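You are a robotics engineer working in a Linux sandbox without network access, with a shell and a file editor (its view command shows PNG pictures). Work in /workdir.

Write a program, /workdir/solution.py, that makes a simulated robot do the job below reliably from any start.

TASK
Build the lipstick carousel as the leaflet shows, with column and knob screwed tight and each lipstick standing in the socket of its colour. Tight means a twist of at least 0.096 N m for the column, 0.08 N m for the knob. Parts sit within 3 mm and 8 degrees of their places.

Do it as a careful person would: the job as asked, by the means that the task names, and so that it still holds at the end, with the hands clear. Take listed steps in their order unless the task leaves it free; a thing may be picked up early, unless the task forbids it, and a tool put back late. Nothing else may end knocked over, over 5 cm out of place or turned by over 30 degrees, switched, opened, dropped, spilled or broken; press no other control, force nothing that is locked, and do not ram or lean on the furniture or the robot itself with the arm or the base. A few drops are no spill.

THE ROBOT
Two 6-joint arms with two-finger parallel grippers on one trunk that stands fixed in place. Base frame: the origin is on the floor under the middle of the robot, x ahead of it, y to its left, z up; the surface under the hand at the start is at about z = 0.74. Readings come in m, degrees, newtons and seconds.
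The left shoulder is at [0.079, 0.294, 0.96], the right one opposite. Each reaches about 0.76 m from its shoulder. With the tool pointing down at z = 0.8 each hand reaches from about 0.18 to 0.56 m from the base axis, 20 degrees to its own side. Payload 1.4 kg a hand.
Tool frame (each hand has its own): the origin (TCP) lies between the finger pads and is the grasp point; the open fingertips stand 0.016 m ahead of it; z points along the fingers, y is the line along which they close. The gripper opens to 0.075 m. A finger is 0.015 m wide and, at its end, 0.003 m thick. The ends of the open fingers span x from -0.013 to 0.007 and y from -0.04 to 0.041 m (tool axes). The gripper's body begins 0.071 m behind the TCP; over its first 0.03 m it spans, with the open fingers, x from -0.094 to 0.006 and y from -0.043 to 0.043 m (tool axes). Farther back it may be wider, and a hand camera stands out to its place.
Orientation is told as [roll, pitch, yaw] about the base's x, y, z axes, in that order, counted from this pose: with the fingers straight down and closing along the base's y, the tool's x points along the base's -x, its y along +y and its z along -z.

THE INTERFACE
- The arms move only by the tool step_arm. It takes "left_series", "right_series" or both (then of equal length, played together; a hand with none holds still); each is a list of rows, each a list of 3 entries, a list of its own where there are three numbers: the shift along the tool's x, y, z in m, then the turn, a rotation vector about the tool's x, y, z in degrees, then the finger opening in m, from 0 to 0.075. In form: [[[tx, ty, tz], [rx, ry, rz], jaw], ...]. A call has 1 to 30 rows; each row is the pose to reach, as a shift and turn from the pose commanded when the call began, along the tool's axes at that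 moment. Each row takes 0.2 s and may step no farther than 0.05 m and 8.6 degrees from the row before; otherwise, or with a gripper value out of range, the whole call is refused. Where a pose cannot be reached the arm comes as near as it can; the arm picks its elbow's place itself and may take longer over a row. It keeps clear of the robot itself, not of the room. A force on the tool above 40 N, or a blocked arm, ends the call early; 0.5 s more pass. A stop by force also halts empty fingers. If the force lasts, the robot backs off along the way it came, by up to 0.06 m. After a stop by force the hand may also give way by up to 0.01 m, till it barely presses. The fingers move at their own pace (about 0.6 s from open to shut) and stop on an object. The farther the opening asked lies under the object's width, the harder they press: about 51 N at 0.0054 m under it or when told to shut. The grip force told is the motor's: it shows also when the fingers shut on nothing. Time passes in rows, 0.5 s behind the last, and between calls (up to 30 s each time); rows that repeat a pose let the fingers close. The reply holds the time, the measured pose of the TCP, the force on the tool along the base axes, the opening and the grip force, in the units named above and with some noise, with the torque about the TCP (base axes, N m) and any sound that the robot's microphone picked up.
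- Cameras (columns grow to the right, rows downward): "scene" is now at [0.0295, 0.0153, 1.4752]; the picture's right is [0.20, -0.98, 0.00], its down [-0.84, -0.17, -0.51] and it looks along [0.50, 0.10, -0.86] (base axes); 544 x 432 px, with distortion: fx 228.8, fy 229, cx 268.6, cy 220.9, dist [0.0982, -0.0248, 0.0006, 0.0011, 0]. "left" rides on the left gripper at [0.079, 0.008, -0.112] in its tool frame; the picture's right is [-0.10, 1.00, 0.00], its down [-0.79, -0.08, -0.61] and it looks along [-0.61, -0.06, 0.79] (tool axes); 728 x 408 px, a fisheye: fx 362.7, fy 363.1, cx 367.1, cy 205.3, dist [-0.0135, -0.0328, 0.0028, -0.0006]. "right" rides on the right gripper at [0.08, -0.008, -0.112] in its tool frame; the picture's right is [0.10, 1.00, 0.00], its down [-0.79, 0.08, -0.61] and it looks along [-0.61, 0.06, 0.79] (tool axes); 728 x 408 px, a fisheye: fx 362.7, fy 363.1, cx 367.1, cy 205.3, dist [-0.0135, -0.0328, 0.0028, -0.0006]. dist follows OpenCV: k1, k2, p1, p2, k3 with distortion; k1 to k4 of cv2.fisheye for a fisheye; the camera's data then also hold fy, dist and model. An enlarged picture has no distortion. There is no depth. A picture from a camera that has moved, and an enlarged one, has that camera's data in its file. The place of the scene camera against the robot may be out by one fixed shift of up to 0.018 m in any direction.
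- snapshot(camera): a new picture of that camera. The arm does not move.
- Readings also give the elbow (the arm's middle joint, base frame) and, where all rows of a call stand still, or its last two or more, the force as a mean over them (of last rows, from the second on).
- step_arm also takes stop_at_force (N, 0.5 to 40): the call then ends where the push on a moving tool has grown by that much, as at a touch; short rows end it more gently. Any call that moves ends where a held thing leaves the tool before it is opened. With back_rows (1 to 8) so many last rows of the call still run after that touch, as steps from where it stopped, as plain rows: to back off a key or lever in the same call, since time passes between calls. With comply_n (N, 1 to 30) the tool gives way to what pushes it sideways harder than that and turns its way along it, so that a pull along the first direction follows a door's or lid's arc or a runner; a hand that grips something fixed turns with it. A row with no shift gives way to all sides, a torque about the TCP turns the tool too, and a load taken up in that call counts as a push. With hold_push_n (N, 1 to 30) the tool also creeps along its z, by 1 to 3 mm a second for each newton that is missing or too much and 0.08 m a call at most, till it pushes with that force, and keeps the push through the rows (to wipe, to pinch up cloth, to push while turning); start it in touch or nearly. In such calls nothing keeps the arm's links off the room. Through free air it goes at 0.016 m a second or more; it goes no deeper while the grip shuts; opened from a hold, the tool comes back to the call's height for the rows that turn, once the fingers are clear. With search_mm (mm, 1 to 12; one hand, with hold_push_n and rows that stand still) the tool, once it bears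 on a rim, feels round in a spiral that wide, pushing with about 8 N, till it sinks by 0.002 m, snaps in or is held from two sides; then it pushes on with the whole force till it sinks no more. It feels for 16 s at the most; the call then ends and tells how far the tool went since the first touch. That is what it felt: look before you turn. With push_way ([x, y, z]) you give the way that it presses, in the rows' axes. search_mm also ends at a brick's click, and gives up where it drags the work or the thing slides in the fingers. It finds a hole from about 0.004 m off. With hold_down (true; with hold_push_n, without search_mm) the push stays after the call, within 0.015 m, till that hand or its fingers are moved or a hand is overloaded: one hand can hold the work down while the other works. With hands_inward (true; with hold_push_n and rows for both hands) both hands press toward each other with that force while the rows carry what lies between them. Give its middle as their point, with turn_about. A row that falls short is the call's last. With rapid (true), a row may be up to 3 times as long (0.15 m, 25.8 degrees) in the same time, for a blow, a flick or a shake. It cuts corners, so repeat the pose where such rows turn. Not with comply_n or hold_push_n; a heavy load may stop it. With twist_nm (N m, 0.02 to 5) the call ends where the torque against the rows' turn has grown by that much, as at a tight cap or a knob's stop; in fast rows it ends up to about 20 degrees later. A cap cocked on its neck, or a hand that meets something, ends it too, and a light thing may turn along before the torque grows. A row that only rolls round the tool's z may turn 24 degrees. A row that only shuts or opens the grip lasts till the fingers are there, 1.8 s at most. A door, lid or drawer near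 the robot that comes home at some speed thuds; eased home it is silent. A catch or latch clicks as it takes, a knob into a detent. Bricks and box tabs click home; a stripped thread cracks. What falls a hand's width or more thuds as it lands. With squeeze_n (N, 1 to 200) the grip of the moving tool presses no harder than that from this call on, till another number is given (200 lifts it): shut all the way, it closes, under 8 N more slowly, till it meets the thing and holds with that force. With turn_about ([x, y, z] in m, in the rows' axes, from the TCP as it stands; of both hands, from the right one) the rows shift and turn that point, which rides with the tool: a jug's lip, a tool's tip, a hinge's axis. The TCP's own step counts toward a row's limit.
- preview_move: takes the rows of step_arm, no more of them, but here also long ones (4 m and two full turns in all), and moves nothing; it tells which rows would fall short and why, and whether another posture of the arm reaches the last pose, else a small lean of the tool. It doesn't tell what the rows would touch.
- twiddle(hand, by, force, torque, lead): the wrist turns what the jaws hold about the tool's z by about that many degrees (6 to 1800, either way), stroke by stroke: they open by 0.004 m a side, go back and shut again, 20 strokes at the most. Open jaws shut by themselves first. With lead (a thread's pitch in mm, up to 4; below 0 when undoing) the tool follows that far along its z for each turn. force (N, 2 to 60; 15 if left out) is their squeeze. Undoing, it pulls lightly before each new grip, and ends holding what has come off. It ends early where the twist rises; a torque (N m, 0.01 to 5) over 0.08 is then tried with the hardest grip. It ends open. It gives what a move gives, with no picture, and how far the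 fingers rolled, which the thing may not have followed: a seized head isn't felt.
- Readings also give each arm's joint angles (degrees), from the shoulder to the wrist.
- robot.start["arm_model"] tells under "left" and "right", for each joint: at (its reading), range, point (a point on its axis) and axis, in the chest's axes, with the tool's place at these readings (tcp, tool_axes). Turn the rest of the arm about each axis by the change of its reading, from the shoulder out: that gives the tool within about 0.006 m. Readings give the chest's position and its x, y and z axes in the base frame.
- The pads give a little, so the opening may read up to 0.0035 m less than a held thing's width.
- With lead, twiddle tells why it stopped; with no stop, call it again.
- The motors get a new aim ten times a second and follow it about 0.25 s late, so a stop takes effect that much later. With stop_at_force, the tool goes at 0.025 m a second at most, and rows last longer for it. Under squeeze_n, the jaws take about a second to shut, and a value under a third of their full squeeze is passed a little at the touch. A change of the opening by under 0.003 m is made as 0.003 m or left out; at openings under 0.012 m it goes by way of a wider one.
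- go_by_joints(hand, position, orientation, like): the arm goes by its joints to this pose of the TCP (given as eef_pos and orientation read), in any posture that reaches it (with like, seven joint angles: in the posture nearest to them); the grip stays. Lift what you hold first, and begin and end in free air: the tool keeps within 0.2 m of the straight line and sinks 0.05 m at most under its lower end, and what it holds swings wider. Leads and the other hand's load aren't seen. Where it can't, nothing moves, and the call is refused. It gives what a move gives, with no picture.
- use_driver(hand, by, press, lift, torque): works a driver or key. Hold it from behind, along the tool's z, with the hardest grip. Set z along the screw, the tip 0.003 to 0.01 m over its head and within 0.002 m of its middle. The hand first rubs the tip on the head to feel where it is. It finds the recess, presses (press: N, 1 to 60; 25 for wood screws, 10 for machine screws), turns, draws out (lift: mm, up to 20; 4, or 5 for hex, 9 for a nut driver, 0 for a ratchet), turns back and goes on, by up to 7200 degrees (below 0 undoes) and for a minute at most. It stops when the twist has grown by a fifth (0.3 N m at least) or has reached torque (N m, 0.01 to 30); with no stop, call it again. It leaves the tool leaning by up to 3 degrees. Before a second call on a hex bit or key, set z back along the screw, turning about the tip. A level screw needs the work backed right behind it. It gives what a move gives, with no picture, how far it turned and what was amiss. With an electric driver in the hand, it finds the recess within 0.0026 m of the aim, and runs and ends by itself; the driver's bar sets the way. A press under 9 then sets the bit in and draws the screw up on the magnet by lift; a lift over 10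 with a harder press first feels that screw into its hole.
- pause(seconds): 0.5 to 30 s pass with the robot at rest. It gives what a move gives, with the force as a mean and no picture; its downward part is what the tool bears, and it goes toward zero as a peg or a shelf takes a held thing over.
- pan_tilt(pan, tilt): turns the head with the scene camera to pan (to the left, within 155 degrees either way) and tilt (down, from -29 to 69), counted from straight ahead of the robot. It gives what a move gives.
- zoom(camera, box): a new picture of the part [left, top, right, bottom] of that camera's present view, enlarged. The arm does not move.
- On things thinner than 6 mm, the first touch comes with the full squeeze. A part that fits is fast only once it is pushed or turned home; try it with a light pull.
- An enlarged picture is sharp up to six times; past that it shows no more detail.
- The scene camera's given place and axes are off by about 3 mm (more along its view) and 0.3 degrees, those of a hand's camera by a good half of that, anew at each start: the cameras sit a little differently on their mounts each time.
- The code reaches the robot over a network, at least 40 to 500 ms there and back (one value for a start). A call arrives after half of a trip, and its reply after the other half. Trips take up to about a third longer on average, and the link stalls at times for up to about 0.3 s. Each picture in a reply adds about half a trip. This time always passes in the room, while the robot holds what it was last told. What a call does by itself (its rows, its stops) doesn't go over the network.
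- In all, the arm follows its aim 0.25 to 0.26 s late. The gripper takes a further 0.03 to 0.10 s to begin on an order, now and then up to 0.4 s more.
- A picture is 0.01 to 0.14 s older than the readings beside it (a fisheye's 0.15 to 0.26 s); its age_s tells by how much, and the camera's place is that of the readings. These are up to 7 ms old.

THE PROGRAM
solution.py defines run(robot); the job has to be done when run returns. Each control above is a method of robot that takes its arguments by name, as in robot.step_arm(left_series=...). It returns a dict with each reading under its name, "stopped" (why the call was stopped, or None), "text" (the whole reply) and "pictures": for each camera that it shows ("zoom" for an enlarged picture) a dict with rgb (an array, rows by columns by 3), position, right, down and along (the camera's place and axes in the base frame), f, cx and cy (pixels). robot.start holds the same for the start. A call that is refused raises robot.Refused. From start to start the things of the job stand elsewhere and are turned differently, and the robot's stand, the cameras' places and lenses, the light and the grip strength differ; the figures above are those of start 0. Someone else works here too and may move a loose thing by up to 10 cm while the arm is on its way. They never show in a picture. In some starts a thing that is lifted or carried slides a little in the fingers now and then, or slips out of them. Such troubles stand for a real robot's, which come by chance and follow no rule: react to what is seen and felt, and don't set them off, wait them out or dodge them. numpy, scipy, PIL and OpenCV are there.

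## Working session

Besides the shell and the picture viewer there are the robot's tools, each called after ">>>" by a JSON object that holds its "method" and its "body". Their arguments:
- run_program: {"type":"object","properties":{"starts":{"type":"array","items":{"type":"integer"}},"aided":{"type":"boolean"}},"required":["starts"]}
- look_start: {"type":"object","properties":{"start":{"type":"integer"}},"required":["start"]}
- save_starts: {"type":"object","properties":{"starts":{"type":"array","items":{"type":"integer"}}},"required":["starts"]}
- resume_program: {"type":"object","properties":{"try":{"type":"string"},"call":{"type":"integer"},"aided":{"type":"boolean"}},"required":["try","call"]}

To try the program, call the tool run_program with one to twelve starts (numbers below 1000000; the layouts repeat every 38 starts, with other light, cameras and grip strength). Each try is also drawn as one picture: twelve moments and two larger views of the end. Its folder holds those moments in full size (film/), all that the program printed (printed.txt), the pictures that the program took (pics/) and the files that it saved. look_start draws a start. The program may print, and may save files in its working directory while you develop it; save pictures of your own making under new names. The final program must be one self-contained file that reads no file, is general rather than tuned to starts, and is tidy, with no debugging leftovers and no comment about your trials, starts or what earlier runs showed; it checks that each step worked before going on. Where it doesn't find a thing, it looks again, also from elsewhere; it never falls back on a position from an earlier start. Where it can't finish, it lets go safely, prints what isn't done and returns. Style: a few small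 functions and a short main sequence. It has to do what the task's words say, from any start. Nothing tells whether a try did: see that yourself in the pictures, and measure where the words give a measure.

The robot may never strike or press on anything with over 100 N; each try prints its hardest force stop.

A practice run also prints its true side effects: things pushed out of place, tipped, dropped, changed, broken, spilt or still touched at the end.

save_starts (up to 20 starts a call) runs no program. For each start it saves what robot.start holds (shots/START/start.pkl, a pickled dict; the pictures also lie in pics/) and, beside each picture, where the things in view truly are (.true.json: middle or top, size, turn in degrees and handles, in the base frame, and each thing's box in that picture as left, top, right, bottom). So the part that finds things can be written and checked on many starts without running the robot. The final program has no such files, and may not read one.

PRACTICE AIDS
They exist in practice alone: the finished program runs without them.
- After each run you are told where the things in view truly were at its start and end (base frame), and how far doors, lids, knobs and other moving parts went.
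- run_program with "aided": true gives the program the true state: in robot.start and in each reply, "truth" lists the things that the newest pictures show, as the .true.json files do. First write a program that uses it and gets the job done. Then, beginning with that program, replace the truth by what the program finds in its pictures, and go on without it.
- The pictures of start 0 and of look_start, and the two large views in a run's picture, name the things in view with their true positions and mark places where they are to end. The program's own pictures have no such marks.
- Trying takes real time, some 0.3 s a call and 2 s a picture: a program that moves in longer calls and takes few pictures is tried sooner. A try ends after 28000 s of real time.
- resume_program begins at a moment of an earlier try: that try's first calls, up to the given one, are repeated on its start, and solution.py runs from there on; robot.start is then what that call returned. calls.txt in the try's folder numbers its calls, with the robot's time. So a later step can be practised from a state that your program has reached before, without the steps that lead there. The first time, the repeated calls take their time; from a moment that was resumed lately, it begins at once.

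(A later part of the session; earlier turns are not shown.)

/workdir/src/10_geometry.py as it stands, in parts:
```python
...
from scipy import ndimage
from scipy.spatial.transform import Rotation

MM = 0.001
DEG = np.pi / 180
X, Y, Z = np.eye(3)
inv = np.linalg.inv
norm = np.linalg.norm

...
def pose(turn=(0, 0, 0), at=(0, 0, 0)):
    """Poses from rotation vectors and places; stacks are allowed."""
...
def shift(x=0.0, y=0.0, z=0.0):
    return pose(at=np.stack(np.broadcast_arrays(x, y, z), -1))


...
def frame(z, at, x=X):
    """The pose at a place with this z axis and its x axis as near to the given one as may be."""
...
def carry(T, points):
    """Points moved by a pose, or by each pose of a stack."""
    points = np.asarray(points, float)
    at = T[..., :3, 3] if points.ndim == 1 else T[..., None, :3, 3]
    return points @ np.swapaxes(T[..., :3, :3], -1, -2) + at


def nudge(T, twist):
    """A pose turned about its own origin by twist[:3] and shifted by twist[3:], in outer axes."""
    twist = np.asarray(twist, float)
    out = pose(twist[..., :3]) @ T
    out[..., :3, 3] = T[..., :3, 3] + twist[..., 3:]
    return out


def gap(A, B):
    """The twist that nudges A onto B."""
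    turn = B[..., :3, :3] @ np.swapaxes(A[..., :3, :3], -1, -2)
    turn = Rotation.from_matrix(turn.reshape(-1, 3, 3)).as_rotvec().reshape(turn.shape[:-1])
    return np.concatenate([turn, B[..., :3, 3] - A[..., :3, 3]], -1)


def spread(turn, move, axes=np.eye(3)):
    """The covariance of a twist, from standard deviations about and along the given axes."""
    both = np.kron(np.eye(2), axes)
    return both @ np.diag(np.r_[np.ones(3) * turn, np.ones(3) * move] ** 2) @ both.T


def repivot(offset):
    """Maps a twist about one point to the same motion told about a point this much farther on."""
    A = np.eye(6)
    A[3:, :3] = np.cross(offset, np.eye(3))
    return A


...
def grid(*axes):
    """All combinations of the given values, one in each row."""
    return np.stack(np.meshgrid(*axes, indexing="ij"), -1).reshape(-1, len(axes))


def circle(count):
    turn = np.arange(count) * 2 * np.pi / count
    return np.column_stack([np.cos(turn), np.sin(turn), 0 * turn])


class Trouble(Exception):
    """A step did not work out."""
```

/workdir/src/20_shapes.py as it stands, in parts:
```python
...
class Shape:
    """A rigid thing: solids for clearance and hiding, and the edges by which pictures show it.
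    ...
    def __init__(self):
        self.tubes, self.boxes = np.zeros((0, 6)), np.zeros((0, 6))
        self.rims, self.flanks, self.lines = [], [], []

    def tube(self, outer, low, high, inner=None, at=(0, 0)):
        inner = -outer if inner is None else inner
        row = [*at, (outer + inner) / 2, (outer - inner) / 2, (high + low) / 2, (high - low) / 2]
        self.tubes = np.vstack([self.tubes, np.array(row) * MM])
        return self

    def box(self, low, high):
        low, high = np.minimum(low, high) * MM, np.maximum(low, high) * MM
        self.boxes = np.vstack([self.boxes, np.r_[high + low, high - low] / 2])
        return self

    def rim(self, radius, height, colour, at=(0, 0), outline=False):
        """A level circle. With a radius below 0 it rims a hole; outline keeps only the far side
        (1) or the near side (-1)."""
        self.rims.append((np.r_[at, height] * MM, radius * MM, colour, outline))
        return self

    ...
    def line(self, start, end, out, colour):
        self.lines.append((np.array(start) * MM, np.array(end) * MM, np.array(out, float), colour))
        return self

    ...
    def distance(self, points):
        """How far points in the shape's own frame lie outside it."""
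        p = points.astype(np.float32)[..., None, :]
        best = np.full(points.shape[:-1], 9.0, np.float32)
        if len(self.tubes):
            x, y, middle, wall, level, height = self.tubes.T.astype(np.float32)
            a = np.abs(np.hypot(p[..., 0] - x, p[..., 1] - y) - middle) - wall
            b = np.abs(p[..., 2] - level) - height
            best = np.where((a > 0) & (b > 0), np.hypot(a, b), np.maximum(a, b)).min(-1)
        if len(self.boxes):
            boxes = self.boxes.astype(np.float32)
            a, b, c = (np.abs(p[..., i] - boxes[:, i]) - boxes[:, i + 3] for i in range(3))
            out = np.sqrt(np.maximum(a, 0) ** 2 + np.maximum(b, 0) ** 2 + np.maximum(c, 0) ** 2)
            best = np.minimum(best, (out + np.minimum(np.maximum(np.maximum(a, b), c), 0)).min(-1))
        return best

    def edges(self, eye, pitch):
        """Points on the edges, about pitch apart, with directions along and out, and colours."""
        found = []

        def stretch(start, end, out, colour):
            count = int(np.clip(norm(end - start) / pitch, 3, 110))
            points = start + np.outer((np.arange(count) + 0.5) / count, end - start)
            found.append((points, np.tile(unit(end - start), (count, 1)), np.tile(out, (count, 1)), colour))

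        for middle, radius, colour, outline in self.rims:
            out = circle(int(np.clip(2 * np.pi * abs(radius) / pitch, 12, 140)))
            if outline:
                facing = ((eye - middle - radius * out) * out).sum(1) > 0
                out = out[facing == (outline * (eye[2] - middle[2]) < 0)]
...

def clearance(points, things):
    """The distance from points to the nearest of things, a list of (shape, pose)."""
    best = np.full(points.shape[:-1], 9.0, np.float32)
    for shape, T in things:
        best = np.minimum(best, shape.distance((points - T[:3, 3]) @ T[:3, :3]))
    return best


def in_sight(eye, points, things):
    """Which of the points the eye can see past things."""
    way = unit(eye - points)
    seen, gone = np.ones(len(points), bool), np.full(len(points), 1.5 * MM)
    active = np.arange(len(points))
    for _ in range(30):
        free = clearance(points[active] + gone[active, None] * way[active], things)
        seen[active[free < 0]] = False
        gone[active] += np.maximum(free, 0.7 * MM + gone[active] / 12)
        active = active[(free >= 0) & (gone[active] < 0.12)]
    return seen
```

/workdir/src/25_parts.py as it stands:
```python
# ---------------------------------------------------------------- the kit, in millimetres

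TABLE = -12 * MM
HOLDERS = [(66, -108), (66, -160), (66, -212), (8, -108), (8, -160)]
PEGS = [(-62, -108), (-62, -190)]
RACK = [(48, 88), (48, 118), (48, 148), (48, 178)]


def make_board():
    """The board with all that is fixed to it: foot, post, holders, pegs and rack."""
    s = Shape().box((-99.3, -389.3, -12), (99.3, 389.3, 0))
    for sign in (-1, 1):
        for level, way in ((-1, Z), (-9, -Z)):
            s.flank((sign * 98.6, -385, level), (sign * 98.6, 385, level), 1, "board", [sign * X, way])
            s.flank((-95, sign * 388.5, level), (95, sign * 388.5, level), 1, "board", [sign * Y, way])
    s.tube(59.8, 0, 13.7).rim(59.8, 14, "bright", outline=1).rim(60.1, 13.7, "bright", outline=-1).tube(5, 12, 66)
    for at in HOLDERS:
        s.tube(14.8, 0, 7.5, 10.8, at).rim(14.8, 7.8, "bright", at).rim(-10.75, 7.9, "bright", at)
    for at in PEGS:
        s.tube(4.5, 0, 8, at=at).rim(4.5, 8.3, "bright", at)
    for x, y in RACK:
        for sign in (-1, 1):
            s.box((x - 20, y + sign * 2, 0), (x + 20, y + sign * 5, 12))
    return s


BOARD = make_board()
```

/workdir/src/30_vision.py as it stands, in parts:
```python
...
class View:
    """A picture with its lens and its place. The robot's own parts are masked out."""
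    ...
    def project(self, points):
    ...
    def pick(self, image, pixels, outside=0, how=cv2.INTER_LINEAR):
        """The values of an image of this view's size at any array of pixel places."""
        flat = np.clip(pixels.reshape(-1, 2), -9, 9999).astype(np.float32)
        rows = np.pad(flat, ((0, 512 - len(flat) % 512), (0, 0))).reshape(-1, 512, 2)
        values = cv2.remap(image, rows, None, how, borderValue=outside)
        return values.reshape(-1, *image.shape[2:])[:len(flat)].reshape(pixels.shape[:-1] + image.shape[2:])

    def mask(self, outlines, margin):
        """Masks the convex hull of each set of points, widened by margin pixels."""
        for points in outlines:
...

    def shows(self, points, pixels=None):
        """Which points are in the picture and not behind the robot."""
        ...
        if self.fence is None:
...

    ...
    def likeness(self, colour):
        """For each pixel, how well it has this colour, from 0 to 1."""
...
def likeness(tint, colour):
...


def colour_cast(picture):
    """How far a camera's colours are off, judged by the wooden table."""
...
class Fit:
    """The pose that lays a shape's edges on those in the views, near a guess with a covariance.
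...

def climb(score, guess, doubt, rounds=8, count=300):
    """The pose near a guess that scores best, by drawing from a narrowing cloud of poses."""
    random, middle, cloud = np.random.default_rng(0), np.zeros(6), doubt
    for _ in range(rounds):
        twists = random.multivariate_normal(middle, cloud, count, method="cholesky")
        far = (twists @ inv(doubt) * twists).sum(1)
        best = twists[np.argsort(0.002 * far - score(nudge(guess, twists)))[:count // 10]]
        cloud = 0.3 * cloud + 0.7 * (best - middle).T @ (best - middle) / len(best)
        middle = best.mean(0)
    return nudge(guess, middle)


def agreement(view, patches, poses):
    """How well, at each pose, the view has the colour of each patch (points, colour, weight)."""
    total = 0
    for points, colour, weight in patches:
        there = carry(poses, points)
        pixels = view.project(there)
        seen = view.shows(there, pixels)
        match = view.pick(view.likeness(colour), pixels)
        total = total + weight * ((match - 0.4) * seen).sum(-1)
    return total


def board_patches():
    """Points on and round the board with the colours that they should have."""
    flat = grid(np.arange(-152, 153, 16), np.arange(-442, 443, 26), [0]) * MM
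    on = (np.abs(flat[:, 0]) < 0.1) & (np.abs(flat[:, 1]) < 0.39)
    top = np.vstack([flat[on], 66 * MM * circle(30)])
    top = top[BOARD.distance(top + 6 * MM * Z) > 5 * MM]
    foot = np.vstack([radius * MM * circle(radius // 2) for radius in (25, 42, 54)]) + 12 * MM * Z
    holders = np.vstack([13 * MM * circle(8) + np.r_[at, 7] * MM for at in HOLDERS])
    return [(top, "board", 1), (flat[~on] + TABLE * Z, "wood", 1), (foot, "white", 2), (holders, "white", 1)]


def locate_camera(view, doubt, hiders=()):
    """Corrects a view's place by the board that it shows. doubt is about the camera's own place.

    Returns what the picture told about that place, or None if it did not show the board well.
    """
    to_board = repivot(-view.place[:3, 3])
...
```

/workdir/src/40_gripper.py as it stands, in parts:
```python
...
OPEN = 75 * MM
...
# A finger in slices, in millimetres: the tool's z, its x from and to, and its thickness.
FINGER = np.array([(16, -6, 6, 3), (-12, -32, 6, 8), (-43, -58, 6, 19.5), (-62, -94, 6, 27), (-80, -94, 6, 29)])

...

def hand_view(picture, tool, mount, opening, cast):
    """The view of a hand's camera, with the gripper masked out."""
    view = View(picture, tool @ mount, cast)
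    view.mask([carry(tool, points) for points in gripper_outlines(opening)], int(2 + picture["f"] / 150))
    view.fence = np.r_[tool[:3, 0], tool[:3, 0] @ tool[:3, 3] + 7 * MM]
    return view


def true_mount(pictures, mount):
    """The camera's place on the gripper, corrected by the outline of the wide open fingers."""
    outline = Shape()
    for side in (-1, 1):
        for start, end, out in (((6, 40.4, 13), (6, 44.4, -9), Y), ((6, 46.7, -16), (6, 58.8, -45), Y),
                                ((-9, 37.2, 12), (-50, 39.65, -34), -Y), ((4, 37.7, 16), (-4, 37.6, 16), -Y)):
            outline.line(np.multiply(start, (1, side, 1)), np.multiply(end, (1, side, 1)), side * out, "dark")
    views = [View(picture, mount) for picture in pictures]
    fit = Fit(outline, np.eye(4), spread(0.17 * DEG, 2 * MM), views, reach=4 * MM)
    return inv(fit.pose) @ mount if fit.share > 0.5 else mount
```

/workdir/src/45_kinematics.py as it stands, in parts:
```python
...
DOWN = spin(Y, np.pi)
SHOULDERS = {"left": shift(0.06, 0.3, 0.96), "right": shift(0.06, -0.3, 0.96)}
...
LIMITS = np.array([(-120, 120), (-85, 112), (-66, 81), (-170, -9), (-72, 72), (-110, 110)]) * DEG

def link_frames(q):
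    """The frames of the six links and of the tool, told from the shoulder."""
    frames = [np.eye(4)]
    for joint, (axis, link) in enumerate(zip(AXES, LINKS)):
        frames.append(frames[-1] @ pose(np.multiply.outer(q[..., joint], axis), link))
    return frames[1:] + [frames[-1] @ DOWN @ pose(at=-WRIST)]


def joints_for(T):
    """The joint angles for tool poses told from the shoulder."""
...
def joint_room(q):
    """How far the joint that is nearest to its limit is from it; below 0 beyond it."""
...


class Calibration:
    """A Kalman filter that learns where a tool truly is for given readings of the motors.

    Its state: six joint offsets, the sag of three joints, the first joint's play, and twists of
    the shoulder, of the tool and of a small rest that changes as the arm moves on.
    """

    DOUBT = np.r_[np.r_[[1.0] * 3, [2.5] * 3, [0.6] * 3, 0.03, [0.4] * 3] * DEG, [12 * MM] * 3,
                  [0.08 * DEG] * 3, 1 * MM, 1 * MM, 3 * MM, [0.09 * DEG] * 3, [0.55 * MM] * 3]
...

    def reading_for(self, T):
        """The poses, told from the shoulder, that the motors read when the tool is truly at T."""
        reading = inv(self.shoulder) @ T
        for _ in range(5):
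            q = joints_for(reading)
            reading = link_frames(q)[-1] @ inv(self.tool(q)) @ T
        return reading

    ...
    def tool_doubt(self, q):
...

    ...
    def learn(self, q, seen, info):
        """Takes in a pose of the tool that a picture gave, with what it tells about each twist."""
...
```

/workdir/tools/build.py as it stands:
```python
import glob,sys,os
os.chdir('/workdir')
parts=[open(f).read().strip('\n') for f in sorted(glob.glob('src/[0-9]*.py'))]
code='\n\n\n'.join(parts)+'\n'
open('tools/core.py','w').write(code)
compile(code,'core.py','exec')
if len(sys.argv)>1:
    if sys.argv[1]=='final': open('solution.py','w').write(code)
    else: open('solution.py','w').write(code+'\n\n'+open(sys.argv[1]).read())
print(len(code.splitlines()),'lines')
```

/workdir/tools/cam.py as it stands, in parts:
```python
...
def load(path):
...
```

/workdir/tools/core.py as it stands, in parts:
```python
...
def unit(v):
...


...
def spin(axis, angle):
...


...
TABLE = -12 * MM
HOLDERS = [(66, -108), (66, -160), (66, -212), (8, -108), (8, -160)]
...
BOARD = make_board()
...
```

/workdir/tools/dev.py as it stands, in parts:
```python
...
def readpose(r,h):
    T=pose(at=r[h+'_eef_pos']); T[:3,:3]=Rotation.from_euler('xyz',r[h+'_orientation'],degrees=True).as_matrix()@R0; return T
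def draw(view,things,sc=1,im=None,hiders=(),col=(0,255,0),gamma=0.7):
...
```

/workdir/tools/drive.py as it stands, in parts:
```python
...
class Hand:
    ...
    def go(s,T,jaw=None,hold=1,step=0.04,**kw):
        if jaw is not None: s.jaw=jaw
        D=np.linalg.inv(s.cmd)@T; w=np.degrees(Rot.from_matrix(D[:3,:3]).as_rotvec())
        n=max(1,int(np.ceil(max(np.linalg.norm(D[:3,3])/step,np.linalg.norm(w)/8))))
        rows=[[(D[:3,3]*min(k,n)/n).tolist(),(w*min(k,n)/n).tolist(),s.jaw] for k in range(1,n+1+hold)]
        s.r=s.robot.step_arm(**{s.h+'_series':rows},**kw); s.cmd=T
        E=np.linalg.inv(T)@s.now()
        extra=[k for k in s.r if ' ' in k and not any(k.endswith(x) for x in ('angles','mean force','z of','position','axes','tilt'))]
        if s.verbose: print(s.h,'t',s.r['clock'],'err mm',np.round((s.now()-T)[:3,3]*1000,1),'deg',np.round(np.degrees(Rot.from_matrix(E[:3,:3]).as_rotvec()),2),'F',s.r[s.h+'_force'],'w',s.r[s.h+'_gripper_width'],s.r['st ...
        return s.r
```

View /workdir/view/a.png

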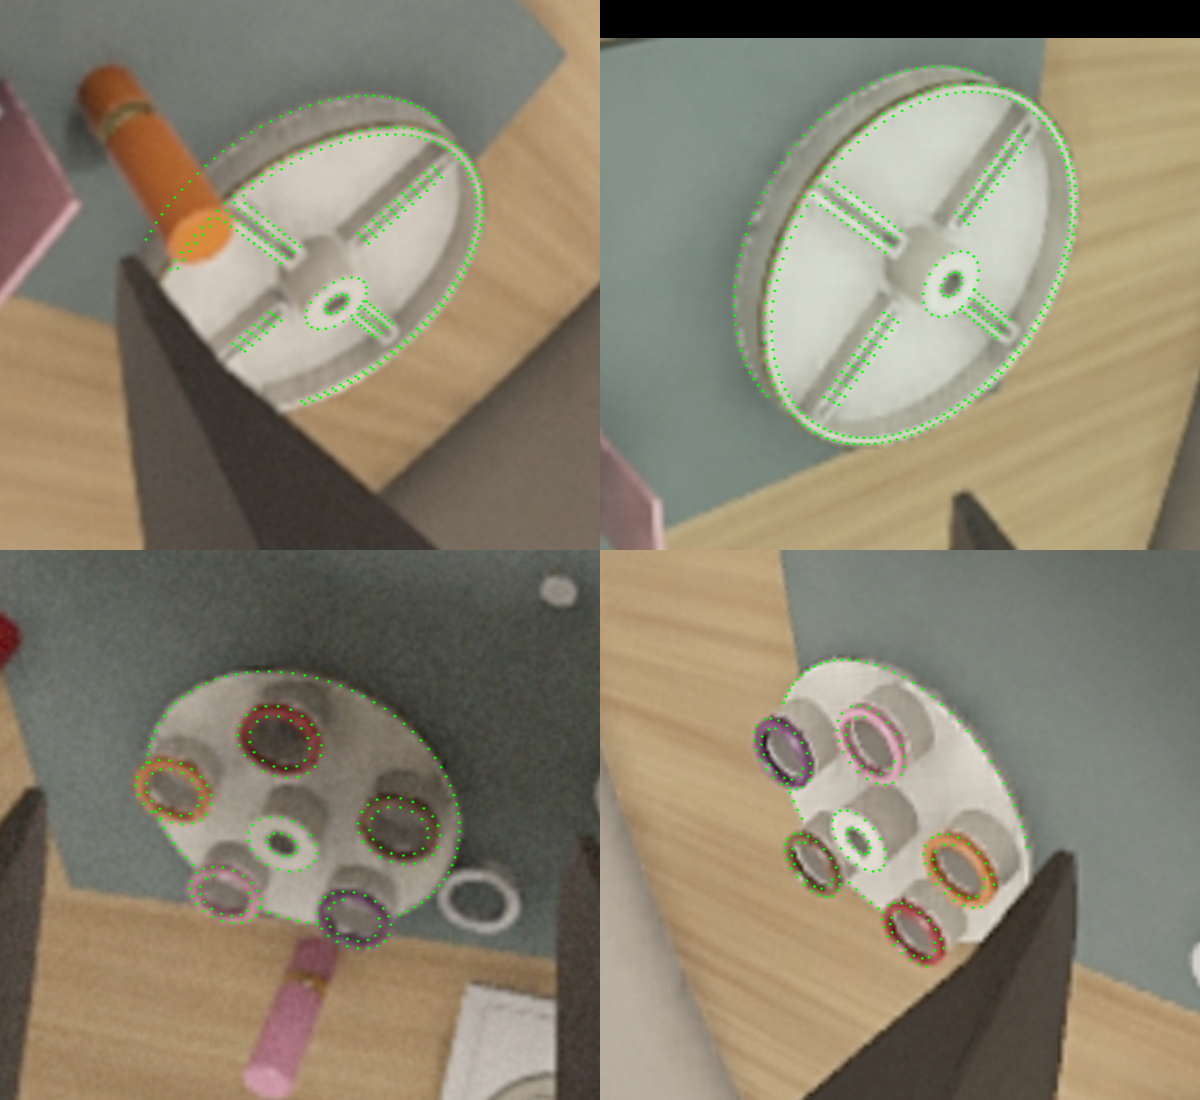

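```bash
cd /workdir; export PYTHONPATH=$PYTHONPATH:/workdir/tools; python3 - <<'E'
p='src/20_shapes.py'; s=open(p).read()
s=s.replace('''        self.tubes, self.boxes = np.zeros((0, 6)), np.zeros((0, 6))
        self.rims, self.flanks, self.lines = [], [], []
''','''        self.tubes, self.boxes, self.balls = np.zeros((0, 6)), np.zeros((0, 6)), np.zeros((0, 4))
        self.rims, self.flanks, self.lines = [], [], []
        self.low, self.high = np.full(3, np.inf), np.full(3, -np.inf)

    def reach_to(self, low, high):
        self.low, self.high = np.minimum(self.low, low), np.maximum(self.high, high)
        return self
''')
s=s.replace('''        self.tubes = np.vstack([self.tubes, np.array(row) * MM])
        return self
''','''        self.tubes = np.vstack([self.tubes, np.array(row) * MM])
        return self.reach_to(np.r_[np.subtract(at, outer), low] * MM, np.r_[np.add(at, outer), high] * MM)
''')
s=s.replace('''high - low] / 2])
        return self
''','''high - low] / 2])
        return self.reach_to(low, high)

    def of_balls(self, balls):
        """Rows of x, y, z and radius, in metres."""
        self.balls = balls
        return self.reach_to((balls[:, :3] - balls[:, 3:]).min(0), (balls[:, :3] + balls[:, 3:]).max(0))
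''')
s=s.replace('''.min(-1))
        return best

    def edges''','''.min(-1))
        if len(self.balls):
            best = np.minimum(best, (cdist(points, self.balls[:, :3]) - self.balls[:, 3]).min(-1))
        return best

    def skin(self):
        """Points on the outside, as balls of no size."""
        points = []
        for x, y, middle, wall, level, height in self.tubes:
            round_it = (middle + wall) * circle(int(8 + (middle + wall) / (2.5 * MM))) + [x, y, level]
            points += [round_it + z * Z for z in np.linspace(-height, height, 2 + int(height / (8 * MM)))]
        for box in self.boxes:
            points.append(box[:3] + grid(*(np.linspace(-a, a, 2 + int(a / (8 * MM))) for a in box[3:])))
        return np.pad(np.vstack(points), ((0, 0), (0, 1)))

    def edges''')
a=s.index('def clearance'); b=s.index('def in_sight')
s=s[:a]+'''def clearance(points, things, most=30 * MM):
    """The distance from points to the nearest of things, a list of (shape, pose), up to most."""
    flat = points.reshape(-1, 3).astype(np.float32)
    best = np.broadcast_to(most, points.shape[:-1]).astype(np.float32).reshape(-1)
    columns = np.ascontiguousarray(flat.T)
    for shape, T in things:
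        corners = carry(T, grid(*zip(shape.low, shape.high))).astype(np.float32)
        near = np.ones(len(flat), bool)
        for values, low, high in zip(columns, corners.min(0), corners.max(0)):
            near &= (values + best > low) & (values - best < high)
        if near.any():
            best[near] = np.minimum(best[near], shape.distance((flat[near] - T[:3, 3]) @ T[:3, :3]))
    return best.reshape(points.shape[:-1])


def room_for(balls, poses, things, most=30 * MM):
    """For each pose of a set of balls, how far the set stays clear of things."""
    return (clearance(carry(poses, balls[:, :3]), things, most + balls[:, 3]) - balls[:, 3]).min(-1)


'''+s[b:]
open(p,'w').write(s)
p='src/10_geometry.py'; s=open(p).read()
s=s.replace('from scipy.spatial.transform','from scipy.sparse.csgraph import dijkstra\nfrom scipy.spatial.distance import cdist\nfrom scipy.spatial.transform')
s=s.replace('''def spread(''','''def between(A, B, step, turn=6 * DEG):
    """Poses on the straight way from A to B, at most a step or a turn apart; B is the last."""
    twist = gap(A, B)
    count = int(np.ceil(max(norm(twist[:3]) / turn, norm(twist[3:]) / step, 1)))
    return nudge(A, np.outer(np.arange(1, count + 1) / count, twist))


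def spread(''')
s=s.replace('''    out[..., :3, 3] = T[..., :3, 3] + twist[..., 3:]''','''    out[..., :3, 3] = T[..., :3, 3] + twist[..., 3:]''')
s=s.replace('X, Y, Z = np.eye(3)\n','X, Y, Z = np.eye(3)\nHERE = np.eye(4)\n')
open(p,'w').write(s)
E
cat >> src/25_parts.py <<'E'
ROOM = (Shape().box((-235, -600, -200), (600, 600, -12)).box((-900, -800, -200), (800, -585, 900))
        .box((-900, 660, -200), (800, 800, 900)).box((570, -800, -200), (800, 800, 900)))
STAND = (Shape().box((-80, -420, 700), (165, 420, 895)).tube(35, 890, 1600, at=(-35, 0))
         .tube(45, 890, 1000, at=(60, 300)).tube(45, 890, 1000, at=(60, -300)))


def make_ring():
    s = Shape().tube(23.9, 0, 7.7, 5.8)
    for level in (0.5, 7.5):
        s.rim(23.9, level, "any", outline=1 if level > 4 else -1)
    return s.rim(-5.6, 7.6, "bright")


def make_lower_tier():
    s = Shape().tube(77.5, 0, 5, 5.6).tube(77, 0, 19.6, 74.8).tube(13.8, 0, 29.3, 5.6)
    s.rim(77.2, 19.9, "bright").rim(-74.3, 19.9, "bright").rim(78.1, 2, "bright", outline=-1)
    s.rim(13.9, 29.4, "bright").rim(-5.4, 29.5, "bright")
    for way in circle(4):
        for side in np.outer((-1, 1), np.cross(Z, way)):
            s.box(16.5 * way + 2 * side, 71.5 * way + 4.8 * side + 14.6 * Z)
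            for off, out in ((1.85, -side), (5, side)):
                s.line(22 * way + off * side + 14.9 * Z, 66 * way + off * side + 14.9 * Z, out, "bright")
    return s


SOCKETS = 42 * circle(5)[:, :2]


def make_upper_tier():
    s = Shape().tube(57.8, 0, 4.5, 5.6).tube(12.3, 0, 23.5, 5.6)
    s.rim(58, 4.7, "bright", outline=1).rim(58, 3.5, "bright", outline=-1)
    s.rim(12.4, 23.6, "any").rim(-5.4, 23.6, "bright")
    for at in SOCKETS:
        s.tube(13.4, 0, 21.3, 10.8, at)
        for side, level in ((1, 21.6), (-1, 19.5)):
            s.rim(13.7, level, "vivid", at, side).rim(-10.2, level, "vivid", at, side)
    return s


def make_divider():
    s = Shape().box((-25, -1.5, 0), (25, 1.5, 60))
    for y in (-1.5, 1.5):
        s.line((-22, y, 60), (22, y, 60), Z + Y * y, "any")
        for sign in (-1, 1):
            s.line((sign * 25, y, 14), (sign * 25, y, 57), sign * X + Y * y, "any")
    return s
E
python3 - <<'E'
p='/workdir/src/40_gripper.py'; s=open(p).read()
s=s.replace("FINGER = np.array([(16, -6, 6, 3), (-12, -32, 6, 8), (-43, -58, 6, 19.5), (-62, -94, 6, 27), (-80, -94, 6, 29)])","FINGER = np.array([(16, -6, 6, 2.7), (-12, -31, 6, 7.5), (-43, -58, 6, 20.5), (-60, -94, 6, 26), (-80, -94, 6, 29)])")
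s=s.replace('''def hand_view''','''def gripper_balls(opening):
    """Balls that fill the gripper and its camera, in the tool's frame."""
    balls = []
    for z in (14.5, 9, 3, -4, -12, -21, -31, -42, -54, -66):
        low, high, thick = (np.interp(-z, -FINGER[:, 0], column) for column in FINGER.T[1:])
        for x in np.linspace(low + thick / 2, high - thick / 2, int(2 + (high - low - thick) / (4 + thick / 2))):
            balls += [(x, side * (opening / MM + thick) / 2, z, thick / 2) for side in (-1, 1)]
    wide = max(43, opening / MM / 2 + 30) - 14
    balls += [(x, y, -81, 15) for x, y in grid(np.linspace(-81, -6, 5), np.linspace(-wide, wide, 5))]
    balls += [(x, side * (opening / MM / 2 + 14), z, 8) for x, z in ((-72, -57), (-86, -63)) for side in (-1, 1)]
    balls += [(-44, 0, z, 33) for z in (-110, -135, -165)]
    balls += [(x, 0, -126, 18) for x in (0, 22, 44, 66)] + [(87, 0, -123, 25)]
    return np.array(balls) * MM


def hand_view''')
open(p,'w').write(s)
p='/workdir/src/45_kinematics.py'; s=open(p).read()
s=s.replace('''def link_frames''','''# Balls that fill the arm: the link, the place in it and the radius.
ARM_BALLS = np.array([(1, 0, 0, z, 42) for z in (110, 160, 210)] + [(2, 0, 0, 0, 52), (2, 20, 0, 55, 48)]
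                     + [(2, x, 0, 60, 36) for x in (70, 115, 160, 205)]
                     + [(3, 0, 0, 0, 42), (3, 35, 0, -35, 36), (3, 45, 0, -74, 38)])


def link_frames''').replace('''* DEG


# Balls''','''* DEG
# Balls''')
s=s.replace('''class Calibration''','''def arm_centres(q):
    """Where the middles of the arm's balls are, told from the shoulder."""
    frames = link_frames(q)
    return np.stack([carry(frames[ball[0]], ball[1:4] * MM) for ball in ARM_BALLS], -2)


class Calibration''')
open(p,'w').write(s)
E
cat > src/50_arm.py <<'E'
# ---------------------------------------------------------------- moving an arm

HOME = joints_for(shift(0.19, 0, 0.07) @ DOWN)
STRIDES = np.array([0.4, 0.4, 0.35, 0.25, 0.2, 0.12])


def camera_place(picture):
    place = pose(at=picture["position"])
    place[:3, :3] = Rotation.from_matrix(np.column_stack([picture[key] for key in ("right", "down", "along")])).as_matrix()
    return place


class Arm:
    """One arm with its gripper and camera. Poses given to it are true ones, in the board's frame."""

    def __init__(self, robot, side):
        self.robot, self.side, self.read = robot, side, None
        self.calibration, self.shoulder = Calibration(SHOULDERS[side]), SHOULDERS[side]
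        self.take_in(robot.start)
        self.aim, self.opening = self.read, OPEN
        self.part, self.grip = None, None
        picture = robot.start["pictures"][side]
        self.told_mount = inv(SHOULDERS[side] @ self.read) @ camera_place(picture)
        self.mount, self.cast = true_mount([picture], self.told_mount), colour_cast(picture)

    def take_in(self, reply, way=()):
        """Keeps the readings of a reply. way holds the poses that the motors were led through."""
        read = pose(at=reply[self.side + "_eef_pos"])
        read[:3, :3] = Rotation.from_euler("xyz", reply[self.side + "_orientation"], degrees=True).as_matrix()
        read = inv(SHOULDERS[self.side]) @ read @ DOWN
        q = joints_for(read)
        if self.read is not None:
            passed = [p for p in map(joints_for, way) if abs(p[0] - q[0]) > 1 * DEG]
            self.calibration.moved([self.q, *passed, q])
        self.read, self.q, self.reply = read, q, reply
        self.width = reply[self.side + "_gripper_width"]

    @property
    def tool(self):
        return self.calibration.tool(self.q)

    def joints(self, tools):
        return joints_for(inv(self.shoulder) @ tools)

    def drive(self, tools, rest=1, **options):
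        """Leads the tool through poses, one in each row. Returns whether the call was stopped."""
        return self.lead(self.calibration.reading_for(np.asarray(tools)), rest, **options)

    def lead(self, readings, rest=1, **options):
        lag = np.clip(gap(self.read, self.aim), -LAG, LAG)
        aims = [self.aim]
        for aim in nudge(readings, lag):
            aims += list(between(aims[-1], aim, 45 * MM, 8 * DEG))
        aims = np.array(aims[1:] + [aims[-1]] * rest)
        for batch in np.array_split(aims, -(-len(aims) // 30)):
            rows = [[twist[3:].tolist(), (twist[:3] / DEG).tolist(), float(self.opening)]
                    for twist in gap(HERE, inv(self.aim) @ batch)]
            reply = self.robot.step_arm(**{self.side + "_series": rows}, **options)
            self.take_in(reply, () if reply["stopped"] else batch)
            self.aim = self.read if reply["stopped"] else batch[-1]
            if reply["stopped"]:
                return True
        return False

    def move(self, tool, step=15 * MM, **options):
        """Moves the tool along a straight line."""
        return self.drive(between(self.tool, tool, step), **options)

    def settle(self, tool, within=0.5 * MM, tries=4):
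        """Makes up for the joints' friction till the tool is at this pose."""
        for _ in range(tries):
            off = gap(self.tool, tool)
            if max(norm(off[3:]), 0.06 * norm(off[:3])) < within:
                break
            self.move(tool)

    def jaws(self, opening, rest=2, **options):
        self.opening = float(np.clip(opening, 0, OPEN))
        rows = [[[0, 0, 0], [0, 0, 0], self.opening]] * (1 + rest)
        self.take_in(self.robot.step_arm(**{self.side + "_series": rows}, **options))

    def balls(self):
        """The gripper as it is now with what it holds, in the tool's frame."""
        balls = gripper_balls(max(self.width, self.opening))
        if self.part:
            skin = self.part.kind.skin.copy()
            skin[:, :3] = carry(inv(self.grip), skin[:, :3])
            balls = np.vstack([balls, skin])
        return balls

    def body(self):
        """The whole arm as it stands, as a thing."""
        hand, tool = self.balls(), self.tool
        centres = np.vstack([carry(self.shoulder, arm_centres(self.joints(tool))), carry(tool, hand[:, :3])])
        return Shape().of_balls(np.column_stack([centres, np.r_[ARM_BALLS[:, 4] * MM, hand[:, 3]]])), HERE

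    def room(self, tools, things, balls, most=30 * MM):
        """How far arm and balls stay clear of things with the tool at each pose."""
        centres, radii = carry(self.shoulder, arm_centres(self.joints(tools))), ARM_BALLS[:, 4] * MM
        links = (clearance(centres, things, most + radii) - radii).min(-1)
        camera = carry(tools, self.mount[:3, 3] - 10 * MM * Z)[..., None, :]
        itself = (norm(centres[..., :7, :] - camera, axis=-1) - radii[:7]).min(-1) - 28 * MM
        return np.minimum(np.minimum(links, itself), room_for(balls, tools, things, most))

    def reach(self, tools):
        """How far the joints, true and as read, are from their limits with the tool at each pose."""
        room = joint_room(self.joints(tools))
        near = room > 0
        if near.any():
            readings = self.calibration.reading_for(tools[near], 2)
            room[near] = np.minimum(room[near], joint_room(joints_for(readings)) + 4 * DEG)
        return room

    def route(self, tool, things, margin=22 * MM):
        """Joint angles between which the arm can go straight to a pose, or None."""
        ends, balls = self.joints(np.array([self.tool, tool])), self.balls()

        def room(q):
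            return self.room(self.shoulder @ link_frames(q)[-1], things, balls)

        def free(q):
            need = room_at_ends - 1 * MM + 0.1 * cdist(q * STRIDES, ends * STRIDES)
            return room(q) >= np.minimum(need.min(1), margin)

        room_at_ends, known = room(ends), {}
        for scatter in (0.04, 0.08, 0.15, 0.25):
            mixed = ends[0] + np.outer(RANDOM.uniform(0, 1, 70).round(1) ** 1, ends[1] - ends[0])
            mixed[:20] = np.repeat(ends, 10, 0)
            lifted = nudge(link_frames(mixed)[-1], RANDOM.normal(0, scatter / 2, (70, 6)) * [4, 4, 4, 0.6, 0.6, 1])
            nodes = joints_for(shift(z=scatter) @ lifted)
            nodes = np.clip(nodes, LIMITS[:, 0], LIMITS[:, 1])
            nodes = np.vstack([ends, nodes[free(nodes)]])
            cost, known = cdist(nodes * STRIDES, nodes * STRIDES) + 0.02, set()
            for _ in range(60):
                length, before = dijkstra(cost, indices=1, return_predecessors=True)
                if not np.isfinite(length[0]):
                    break
                path = [0]
                while path[-1] != 1:
                    path.append(before[path[-1]])
                for a, b in set(zip(path, path[1:])) - known:
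                    if not free(np.linspace(nodes[a], nodes[b], int(2 + cost[a, b] / 0.01))).all():
                        cost[a, b] = cost[b, a] = np.inf
                        break
                    known.add((a, b))
                else:
                    return nodes[path]
        return None

    def follow(self, route):
        """Goes from one set of joint angles to the next, slowing down at each."""
        way = []
        for a, b in zip(route, route[1:]):
            count = int(2 + max(norm((b - a) * STRIDES) / 0.03, np.abs(b - a).max() / (5.5 * DEG)))
            share = np.arange(1, count + 1) / count
            way += list(a + np.outer(share - np.sin(2 * np.pi * share) / 12, b - a))
        if self.drive(self.shoulder @ link_frames(np.array(way))[-1], rest=2):
            raise Trouble(f"the {self.side} arm was stopped on its way: {self.reply['stopped']}")

    def picture(self, box=None):
        """A view from the hand's camera, placed as the motors tell."""
        for _ in range(3):
            if box is None:
                picture = self.robot.snapshot(camera=self.side)["pictures"][self.side]
            else:
                picture = self.robot.zoom(camera=self.side, box=box)["pictures"]["zoom"]
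            moved = gap(SHOULDERS[self.side] @ self.read @ self.told_mount, camera_place(picture))
            if norm(moved[3:]) < 0.6 * MM:
                break
            self.take_in(self.robot.pause(seconds=0.5))
        return hand_view(picture, self.tool, self.mount, self.width, self.cast)

    def locate(self, view, hiders):
        """Learns from the board in a view of its own camera where the tool truly is."""
        to_camera = repivot((view.place - self.tool)[:3, 3])
        info = locate_camera(view, 1.5 * to_camera @ self.calibration.tool_doubt(self.q) @ to_camera.T, hiders)
        if info is not None:
            self.calibration.learn(self.q, view.place @ inv(self.mount), 4 * to_camera.T @ info @ to_camera)
        view.place = self.tool @ self.mount
        return info is not None
E
python3 - <<'E'
p='/workdir/src/50_arm.py'; s=open(p).read()
s=s.replace("STRIDES = np.array([0.4, 0.4, 0.35, 0.25, 0.2, 0.12])\n","STRIDES = np.array([0.4, 0.4, 0.35, 0.25, 0.2, 0.12])\nLAG = np.r_[[2 * DEG] * 3, [6 * MM] * 3]\n").replace(".round(1) ** 1","").replace("room_at_ends, known = room(ends), {}","room_at_ends = room(ends)")
open(p,'w').write(s)
p='/workdir/src/45_kinematics.py'; s=open(p).read()
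s=s.replace("def reading_for(self, T):","def reading_for(self, T, rounds=6):").replace("for _ in range(5):\n            q = joints_for(reading)","for _ in range(rounds):\n            q = joints_for(reading)")
open(p,'w').write(s)
p='/workdir/src/10_geometry.py'; s=open(p).read()
s=s.replace('HERE = np.eye(4)\n','HERE = np.eye(4)\nRANDOM = np.random.default_rng(0)\n'); open(p,'w').write(s)
E
python3 tools/build.py; python3 -c "
from dev import *
print(HOME/DEG,len(gripper_balls(0.03)))"
```

```text
924 lines
[ 0.   -7.3   9.99 -2.69 -0.    0.  ] 131
```

```bash
cd /workdir; export PYTHONPATH=$PYTHONPATH:/workdir/tools; python3 - <<'E'
p='/workdir/src/50_arm.py'; s=open(p).read()
s=s.replace("HOME = joints_for(shift(0.19, 0, 0.07) @ DOWN)","HOME = np.array([0, -25, 22, -17, 0, 0]) * DEG")
open(p,'w').write(s)
p='/workdir/src/30_vision.py'; s=open(p).read()
a=s.index('def climb')
s=s[:a]+'''def climb(score, guess, doubt, rounds=8, count=300):
    """The pose near a guess that scores best, by drawing from a narrowing cloud of poses."""
    middle, cloud = np.zeros(6), doubt
    for _ in range(rounds):
        twists = RANDOM.multivariate_normal(middle, cloud, count, method="cholesky")
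        far = (twists @ inv(doubt) * twists).sum(1)
        best = twists[np.argsort(0.002 * far - score(nudge(guess, twists)))[:count // 10]]
        cloud = 0.3 * cloud + 0.7 * (best - middle).T @ (best - middle) / len(best)
        middle = best.mean(0)
    return nudge(guess, middle)


def agreement(view, patches, poses):
    """How well, at each pose, the view has the colour of each patch (points, colour, weight)."""
    total = 0
    for points, colour, weight in patches:
        there = carry(poses, points)
        pixels = view.project(there)
        match = view.pick(view.likeness(colour), pixels)
        total = total + weight * ((match - 0.4) * view.shows(there, pixels)).sum(-1)
    return total


def board_patches():
    """Points on and round the board with the colours that they should have."""
    flat = np.vstack([grid([-135, -112, -104, -96, -88, -65, 0, 65, 88, 96, 104, 112, 135], range(-375, 376, 25), [0]),
                      grid(range(-90, 91, 20), [-425, -402, -394, -386, -378, 378, 386, 394, 402, 425], [0])]) * MM
    on = (np.abs(flat[:, 0]) < 0.1) & (np.abs(flat[:, 1]) < 0.39)
    top = np.vstack([flat[on], 68 * MM * circle(30), 76 * MM * circle(30)])
    top = top[BOARD.distance(top + 6 * MM * Z) > 5 * MM]
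    foot = np.vstack([radius * MM * circle(30) for radius in (30, 46, 55)]) + 14 * MM * Z
    holders = np.vstack([13 * MM * circle(10) + np.r_[at, 8] * MM for at in HOLDERS])
    return [(top, "board", 1 / 300), (flat[~on] + TABLE * Z / 2, "wood", 1 / 300),
            (foot, "white", 1 / 150), (holders, "white", 1 / 200)]


BOARD_PATCHES = board_patches()


def locate_camera(view, doubt, hiders=()):
    """Corrects a view's place by the board that it shows. doubt is about the camera's own place.

    Returns what the picture told about that place, or None if it did not show the board well.
    """
    to_board = repivot(-view.place[:3, 3])
    doubt = to_board @ doubt @ to_board.T
    looseness = np.sqrt(np.trace(doubt[3:, 3:]))
    starts, least = [HERE], 30
    if looseness > 6 * MM:
        starts += [climb(lambda poses: agreement(view, BOARD_PATCHES, poses), HERE, doubt, 10) for _ in range(3)]
        least = 120
    fits = [Fit(BOARD, HERE, doubt, [view], hiders, np.clip(2 * looseness, 3 * MM, 6 * MM), start) for start in starts]
    best = max(fits, key=lambda fit: fit.count)
    if best.share < 0.45 or best.count < least:
        return None
    view.place = inv(best.pose) @ view.place
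    return to_board.T @ best.info @ to_board


def find_board(view):
    """The board's pose in the robot's frame from a view of the scene camera, or None."""
    def score(poses):
        return agreement(view, BOARD_PATCHES, poses)

    x, y, yaw = grid(np.arange(0.28, 0.7, 0.025), np.arange(-0.35, 0.36, 0.035), np.arange(-70, 71, 7) * DEG).T
    guesses = shift(x, y, 0.752) @ spin(Z, yaw)
    best = guesses[np.concatenate([score(some) for some in np.array_split(guesses, 20)]).argmax()]
    best = climb(score, best, spread([0.3 * DEG, 0.3 * DEG, 4 * DEG], [20 * MM, 25 * MM, 10 * MM]))
    fit = Fit(BOARD, best, spread([0.3 * DEG, 0.3 * DEG, 1 * DEG], 10 * MM), [view], reach=10 * MM)
    return fit.pose if fit.share > 0.4 and fit.count > 100 else None
'''
open(p,'w').write(s)
E
cat > src/60_bench.py <<'E'
# ---------------------------------------------------------------- the work place

UNKNOWN_PARTS = (Shape().box((-235, -560, -12), (300, 560, 95)), HERE)
UNKNOWN_LEAFLET = (Shape().box((0, -450, -300), (330, 450, 0)), shift(0.12, 0, 0) @ spin(Y, -48 * DEG))


class Bench:
    """The robot at its table, and what it knows of the things there."""

    def __init__(self, robot):
        self.robot, self.arms = robot, [Arm(robot, "left"), Arm(robot, "right")]
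        self.base, self.leaflet, self.parts, self.views = HERE, UNKNOWN_LEAFLET, [], []
        self.unknown = [UNKNOWN_PARTS]
        for arm in self.arms:
            arm.follow([arm.q, HOME])
        self.find_own_place()

    def other(self, arm):
        return self.arms[arm is self.arms[0]]

    def things(self, arm=None, but=()):
        """All that an arm has to keep clear of, or that may hide something from its camera."""
        things = [(BOARD, HERE), (ROOM, HERE), (STAND, self.base), self.leaflet]
        things += [(part.kind.shape, part.pose) for part in self.parts if part.rests and part not in but]
        return things + [other.body() for other in self.arms if other is not arm and other not in but]

    def scene_view(self, box=None):
        """A view of the scene camera, placed as it is told, with the robot masked out."""
        if box is None:
            picture = self.robot.snapshot(camera="scene")["pictures"]["scene"]
        else:
            picture = self.robot.zoom(camera="scene", box=box)["pictures"]["zoom"]
        view = View(picture, self.base @ camera_place(picture), colour_cast(picture))
        for arm in self.arms:
            balls = arm.body()[0].balls
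            view.mask(balls[:, None, :3] + (balls[:, None, 3:] + 10 * MM) * circle(8) @ view.place[:3, :3].T, 0)
        view.mask([carry(self.base, grid([-0.08, 0.18], np.linspace(-0.43, 0.43, 5), [0.89]))], 0)
        return view

    def stand_at(self, base):
        self.base = base
        for arm in self.arms:
            arm.shoulder = base @ SHOULDERS[arm.side]

    def find_own_place(self):
        """Finds the board with the scene camera, then with each hand's camera."""
        for gaze in (None, None, (0, 55), (-25, 55), (25, 55)):
            if gaze and "head pan, tilt" in self.robot.start:
                self.robot.pan_tilt(pan=gaze[0], tilt=gaze[1])
            board = find_board(self.scene_view())
            if board is not None:
                break
        else:
            raise Trouble("the board is not to be seen")
        self.stand_at(inv(frame(Z, board[:3, 3], board[:3, 0])))
        offsets = []
        for arm in self.arms:
            self.calibrate(arm)
            offsets.append((arm.tool - arm.shoulder @ arm.read)[:3, 3])
        self.stand_at(pose(at=0.8 * np.mean(offsets, 0)) @ self.base)

    def calibrate(self, arm):
        """Learns anew where an arm truly is, from two looks at the foot."""
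        arm.calibration, seen = Calibration(arm.shoulder), []
        for _ in range(6):
            view = self.look_at(arm, [0, -0.04, 0], 0.33, self.views[-2:])
            seen.append(view.located)
            if seen[-2:] == [True, True]:
                return
            if seen[-2:] == [True, False]:
                arm.calibration = Calibration(arm.shoulder)
        raise Trouble(f"the {arm.side} camera does not find the board")

    def travel(self, arm, tool):
        """Brings a tool to a pose by a way that is clear; the other arm makes room if need be."""
        other = self.other(arm)
        if not other.part:
            self.park(other)
        route = arm.route(tool, self.things(arm) + self.unknown)
        if route is None:
            raise Trouble(f"no clear way for the {arm.side} arm")
        arm.follow(route)

    def park(self, arm):
        if np.abs(arm.q - HOME).max() > 12 * DEG:
            route = arm.route(arm.shoulder @ link_frames(HOME)[-1], self.things(arm) + self.unknown)
            if route is None:
                raise Trouble(f"no clear way back for the {arm.side} arm")
            arm.follow(route)

    def look(self, arm):
        """A view of a hand's camera, placed by the board if that is in it."""
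        view = arm.picture()
        held = [(arm.part.kind.shape, arm.tool @ inv(arm.grip))] if arm.part else []
        view.located = arm.locate(view, self.things(arm)[2:] + held)
        self.views = self.views[-23:] + [view]
        return view

    def outlooks(self, arm, target, distance, earlier=()):
        """The tool's pose for the best look at a place, from a new side, and its merit."""
        around, steep = grid(np.arange(24) * 15 * DEG, np.arange(10, 56, 9) * DEG).T
        tools = pose(at=target) @ spin(Z, around) @ DOWN @ spin(Y, 21 * DEG - steep)
        tools = tools @ pose(at=distance * spin(Y, -21 * DEG)[:3, 2] * -1 - arm.mount[:3, 3])
        tools = tools[arm.reach(tools) > 2 * DEG]
        things = self.things(arm, but=self.arms)
        tools = tools[arm.room(tools, things + self.unknown, arm.balls()) > 25 * MM]
        if not len(tools):
            return -9, None
        eyes = carry(tools, arm.mount[:3, 3])
        ways = unit(eyes - target)
        sight = clearance(target + ways[:, None] * np.linspace(0.05, 0.2, 12)[:, None], things).min(1)
        merit = 10 * sight - np.abs(np.arccos(ways[:, 2]) - 28 * DEG) - norm((arm.joints(tools) - arm.q) * STRIDES, axis=1)
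        for view in earlier:
            merit -= np.exp(-(norm(ways - unit(view.place[:3, 3] - target), axis=1) / 0.4) ** 2)
        return merit.max(), tools[merit.argmax()]

    def look_at(self, arm, target, distance=0.27, earlier=()):
        """Takes a look at a place with this arm, or with the one that suits if none is given."""
        free = [arm] if arm else [arm for arm in self.arms if not arm.part]
        for farther in (1, 1.2, 1.45):
            options = [(*self.outlooks(arm, np.array(target), distance * farther, earlier), arm) for arm in free]
            _, tool, arm = max(options, key=lambda option: option[0])
            if tool is not None:
                self.travel(arm, tool)
                return self.look(arm)
        raise Trouble("no outlook on that place")
E
cat > /tmp/x_survey.py <<'E'
import pickle, time
def run(robot):
    t=time.process_time()
    bench=Bench(robot); log=dict(truth=robot.start.get('truth'),base=bench.base)
    first=list(bench.views); bench.views=[]
    for x,y in ((-.12,-.2),(-.12,-.4),(.11,-.4),(.11,-.2),(.11,0),(-.12,0),(-.12,.2),(-.12,.4),(.11,.4),(.11,.2)):
        try:
            arm=bench.arms[y<0 or (y==0 and x>0)]
            bench.look_at(arm,[x,y,0],0.29)
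        except Trouble as e: print('trouble',x,y,e)
    for arm in bench.arms: bench.park(arm)
    views=first+bench.views
    sv=bench.scene_view(); scenes=[sv]
    for y in (-.33,0,.33):
        u=sv.project(grid([-.22,.26],[y-.22,y+.22],[0])); box=np.clip(np.r_[u.min(0),u.max(0)],0,[543,431]*2)
        scenes.append(bench.scene_view([int(b) for b in box]))
    for v in views+scenes: v.maps={}
    log.update(views=[vars(v) for v in views],scenes=[vars(v) for v in scenes],cal=[vars(a.calibration) for a in bench.arms])
    pickle.dump(log,open('survey.pkl','wb'))
    print(''.join('o' if v.located else '-' for v in views),'cpu',round(time.process_time()-t,1),'board',inv(bench.base)[:3,3].round(3))
E
python3 tools/build.py /tmp/x_survey.py; cat > /tmp/t25.py <<'E'
from dev import *
print(link_frames(HOME)[-1][:3,3])
for st in list(range(20))+list(range(38,44)):
    s=pickle.load(open(f'/workdir/shots/{st}/start.pkl','rb'))
    b=Bench.__new__(Bench); b.base=HERE; b.arms=[Arm(type('R',(),dict(start=s)),h) for h in ('left','right')]
    b.robot=type('R',(),dict(snapshot=lambda camera:s)); t=time.process_time(); v=b.scene_view(); B=find_board(v)
    print(st,None if B is None else gap(cam.board(st),B)/np.r_[[DEG]*3,[MM]*3],round(time.process_time()-t,1),end=' | ')
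E
python3 /tmp/t25.py
```

```text
1068 lines
[0.19 0.   0.07]
0 None 0.6 | 1 [ 0.07 -0.04 -0.43 -5.77 17.11 -1.11] 0.6 | 2 None 0.6 | 3 [ 0.04 -0.16 -0.2   9.78 -5.76  7.59] 0.5 | 4 None 0.5 | 5 None 0.5 | 6 [ 0.08 -0.08 -0.11 15.25  5.45  1.15] 0.5 | 7 [-0.19 -0.05  0.27  5.32  5.27  4.59] 0.5 | 8 [ 0.02 -0.05  0.32 -9.76  3.    6.57] 0.5 | 9 [0.   0.12 0.25 6.62 6.66 7.09] 0.5 | 10 [ 0.2  -0.12  0.06 -4.87 13.89 -0.02] 0.5 | 11 [  0.07  -0.02  -0.43   6.27 -11.82   1.55] 0.5 | 12 [ -0.13   0.07  -0.08   8.15 -14.06  -0.66] 0.5 | 13 [ 0.1   0.   -0.02  1.62 17.55  7.73] 0.6 | 14 [ 0.11  0.04  0.13 10.87  4.36 -2.12] 0.5 | 15 None 0.5 | 16 [ 0.13 -0.16  0.06 13.09 -8.92  7.  ] 0.5 | 17 [  0.09   0.01  -0.06 -11.83 334.73  15.25] 0.5 | 18 [-0.12  0.18 -0.01  9.94  0.94  7.49] 0.5 | 19 [ 0.06 -0.06 -0.14 15.21 -2.98  0.83] 0.5 | 38 [ -0.2   -0.05  -0.   -10.24  -0.5    3.02] 0.5 | 39 None 0.5 | 40 None 0.6 | 41 None 0.5 | 42 [-0.01 -0.1  -0.27 -8.38 -2.64  6.87] 0.5 | 43 None 0.6 | /workdir/tools/core.py:59: RuntimeWarning: invalid value encountered in matmul
  return points @ np.swapaxes(T[..., :3, :3], -1, -2) + at
```

```bash
cd /workdir; export PYTHONPATH=$PYTHONPATH:/workdir/tools; python3 - <<'E'
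p='/workdir/src/20_shapes.py'; s=open(p).read()
s=s.replace("self.low, self.high = np.full(3, np.inf), np.full(3, -np.inf)","self.low, self.high = np.zeros(3), np.zeros(3)")
s=s.replace('''        self.balls = balls
        return self.reach_to((balls[:, :3] - balls[:, 3:]).min(0), (balls[:, :3] + balls[:, 3:]).max(0))''','''        self.balls = balls
        self.low, self.high = (balls[:, :3] - balls[:, 3:]).min(0), (balls[:, :3] + balls[:, 3:]).max(0)
        return self''')
open(p,'w').write(s)
p='/workdir/src/30_vision.py'; s=open(p).read()
a=s.index("    best = guesses[np.concatenate")
s=s[:a]+'''    scores, fits = np.concatenate([score(some) for some in np.array_split(guesses, 20)]), []
    for guess in guesses[peaks(guesses[:, :3, 3], scores, 4, 0.06)]:
        guess = climb(score, guess, spread([0.3 * DEG, 0.3 * DEG, 4 * DEG], [20 * MM, 25 * MM, 10 * MM]))
        fits.append(Fit(BOARD, guess, spread([0.3 * DEG, 0.3 * DEG, 1 * DEG], 10 * MM), [view], reach=10 * MM))
    best = max(fits, key=lambda fit: fit.count * fit.share)
    foot_seen = view.shows(carry(best.pose, 60 * MM * circle(20))).mean() > 0.5
    return best.pose if best.share > 0.4 and best.count > 100 and foot_seen else None
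'''
s=s.replace('''def agreement''','''def peaks(places, scores, count, apart):
    """The indices of the best scores whose places lie apart."""
    scores, found = scores.astype(float), []
    while len(found) < count and np.isfinite(scores).any():
        found.append(scores.argmax())
        scores[norm(places - places[found[-1]], axis=1) < apart] = -np.inf
    return found


def agreement''')
open(p,'w').write(s)
E
python3 tools/build.py /tmp/x_survey.py; cp /tmp/x_survey.py tools/
```

```text
1081 lines
```

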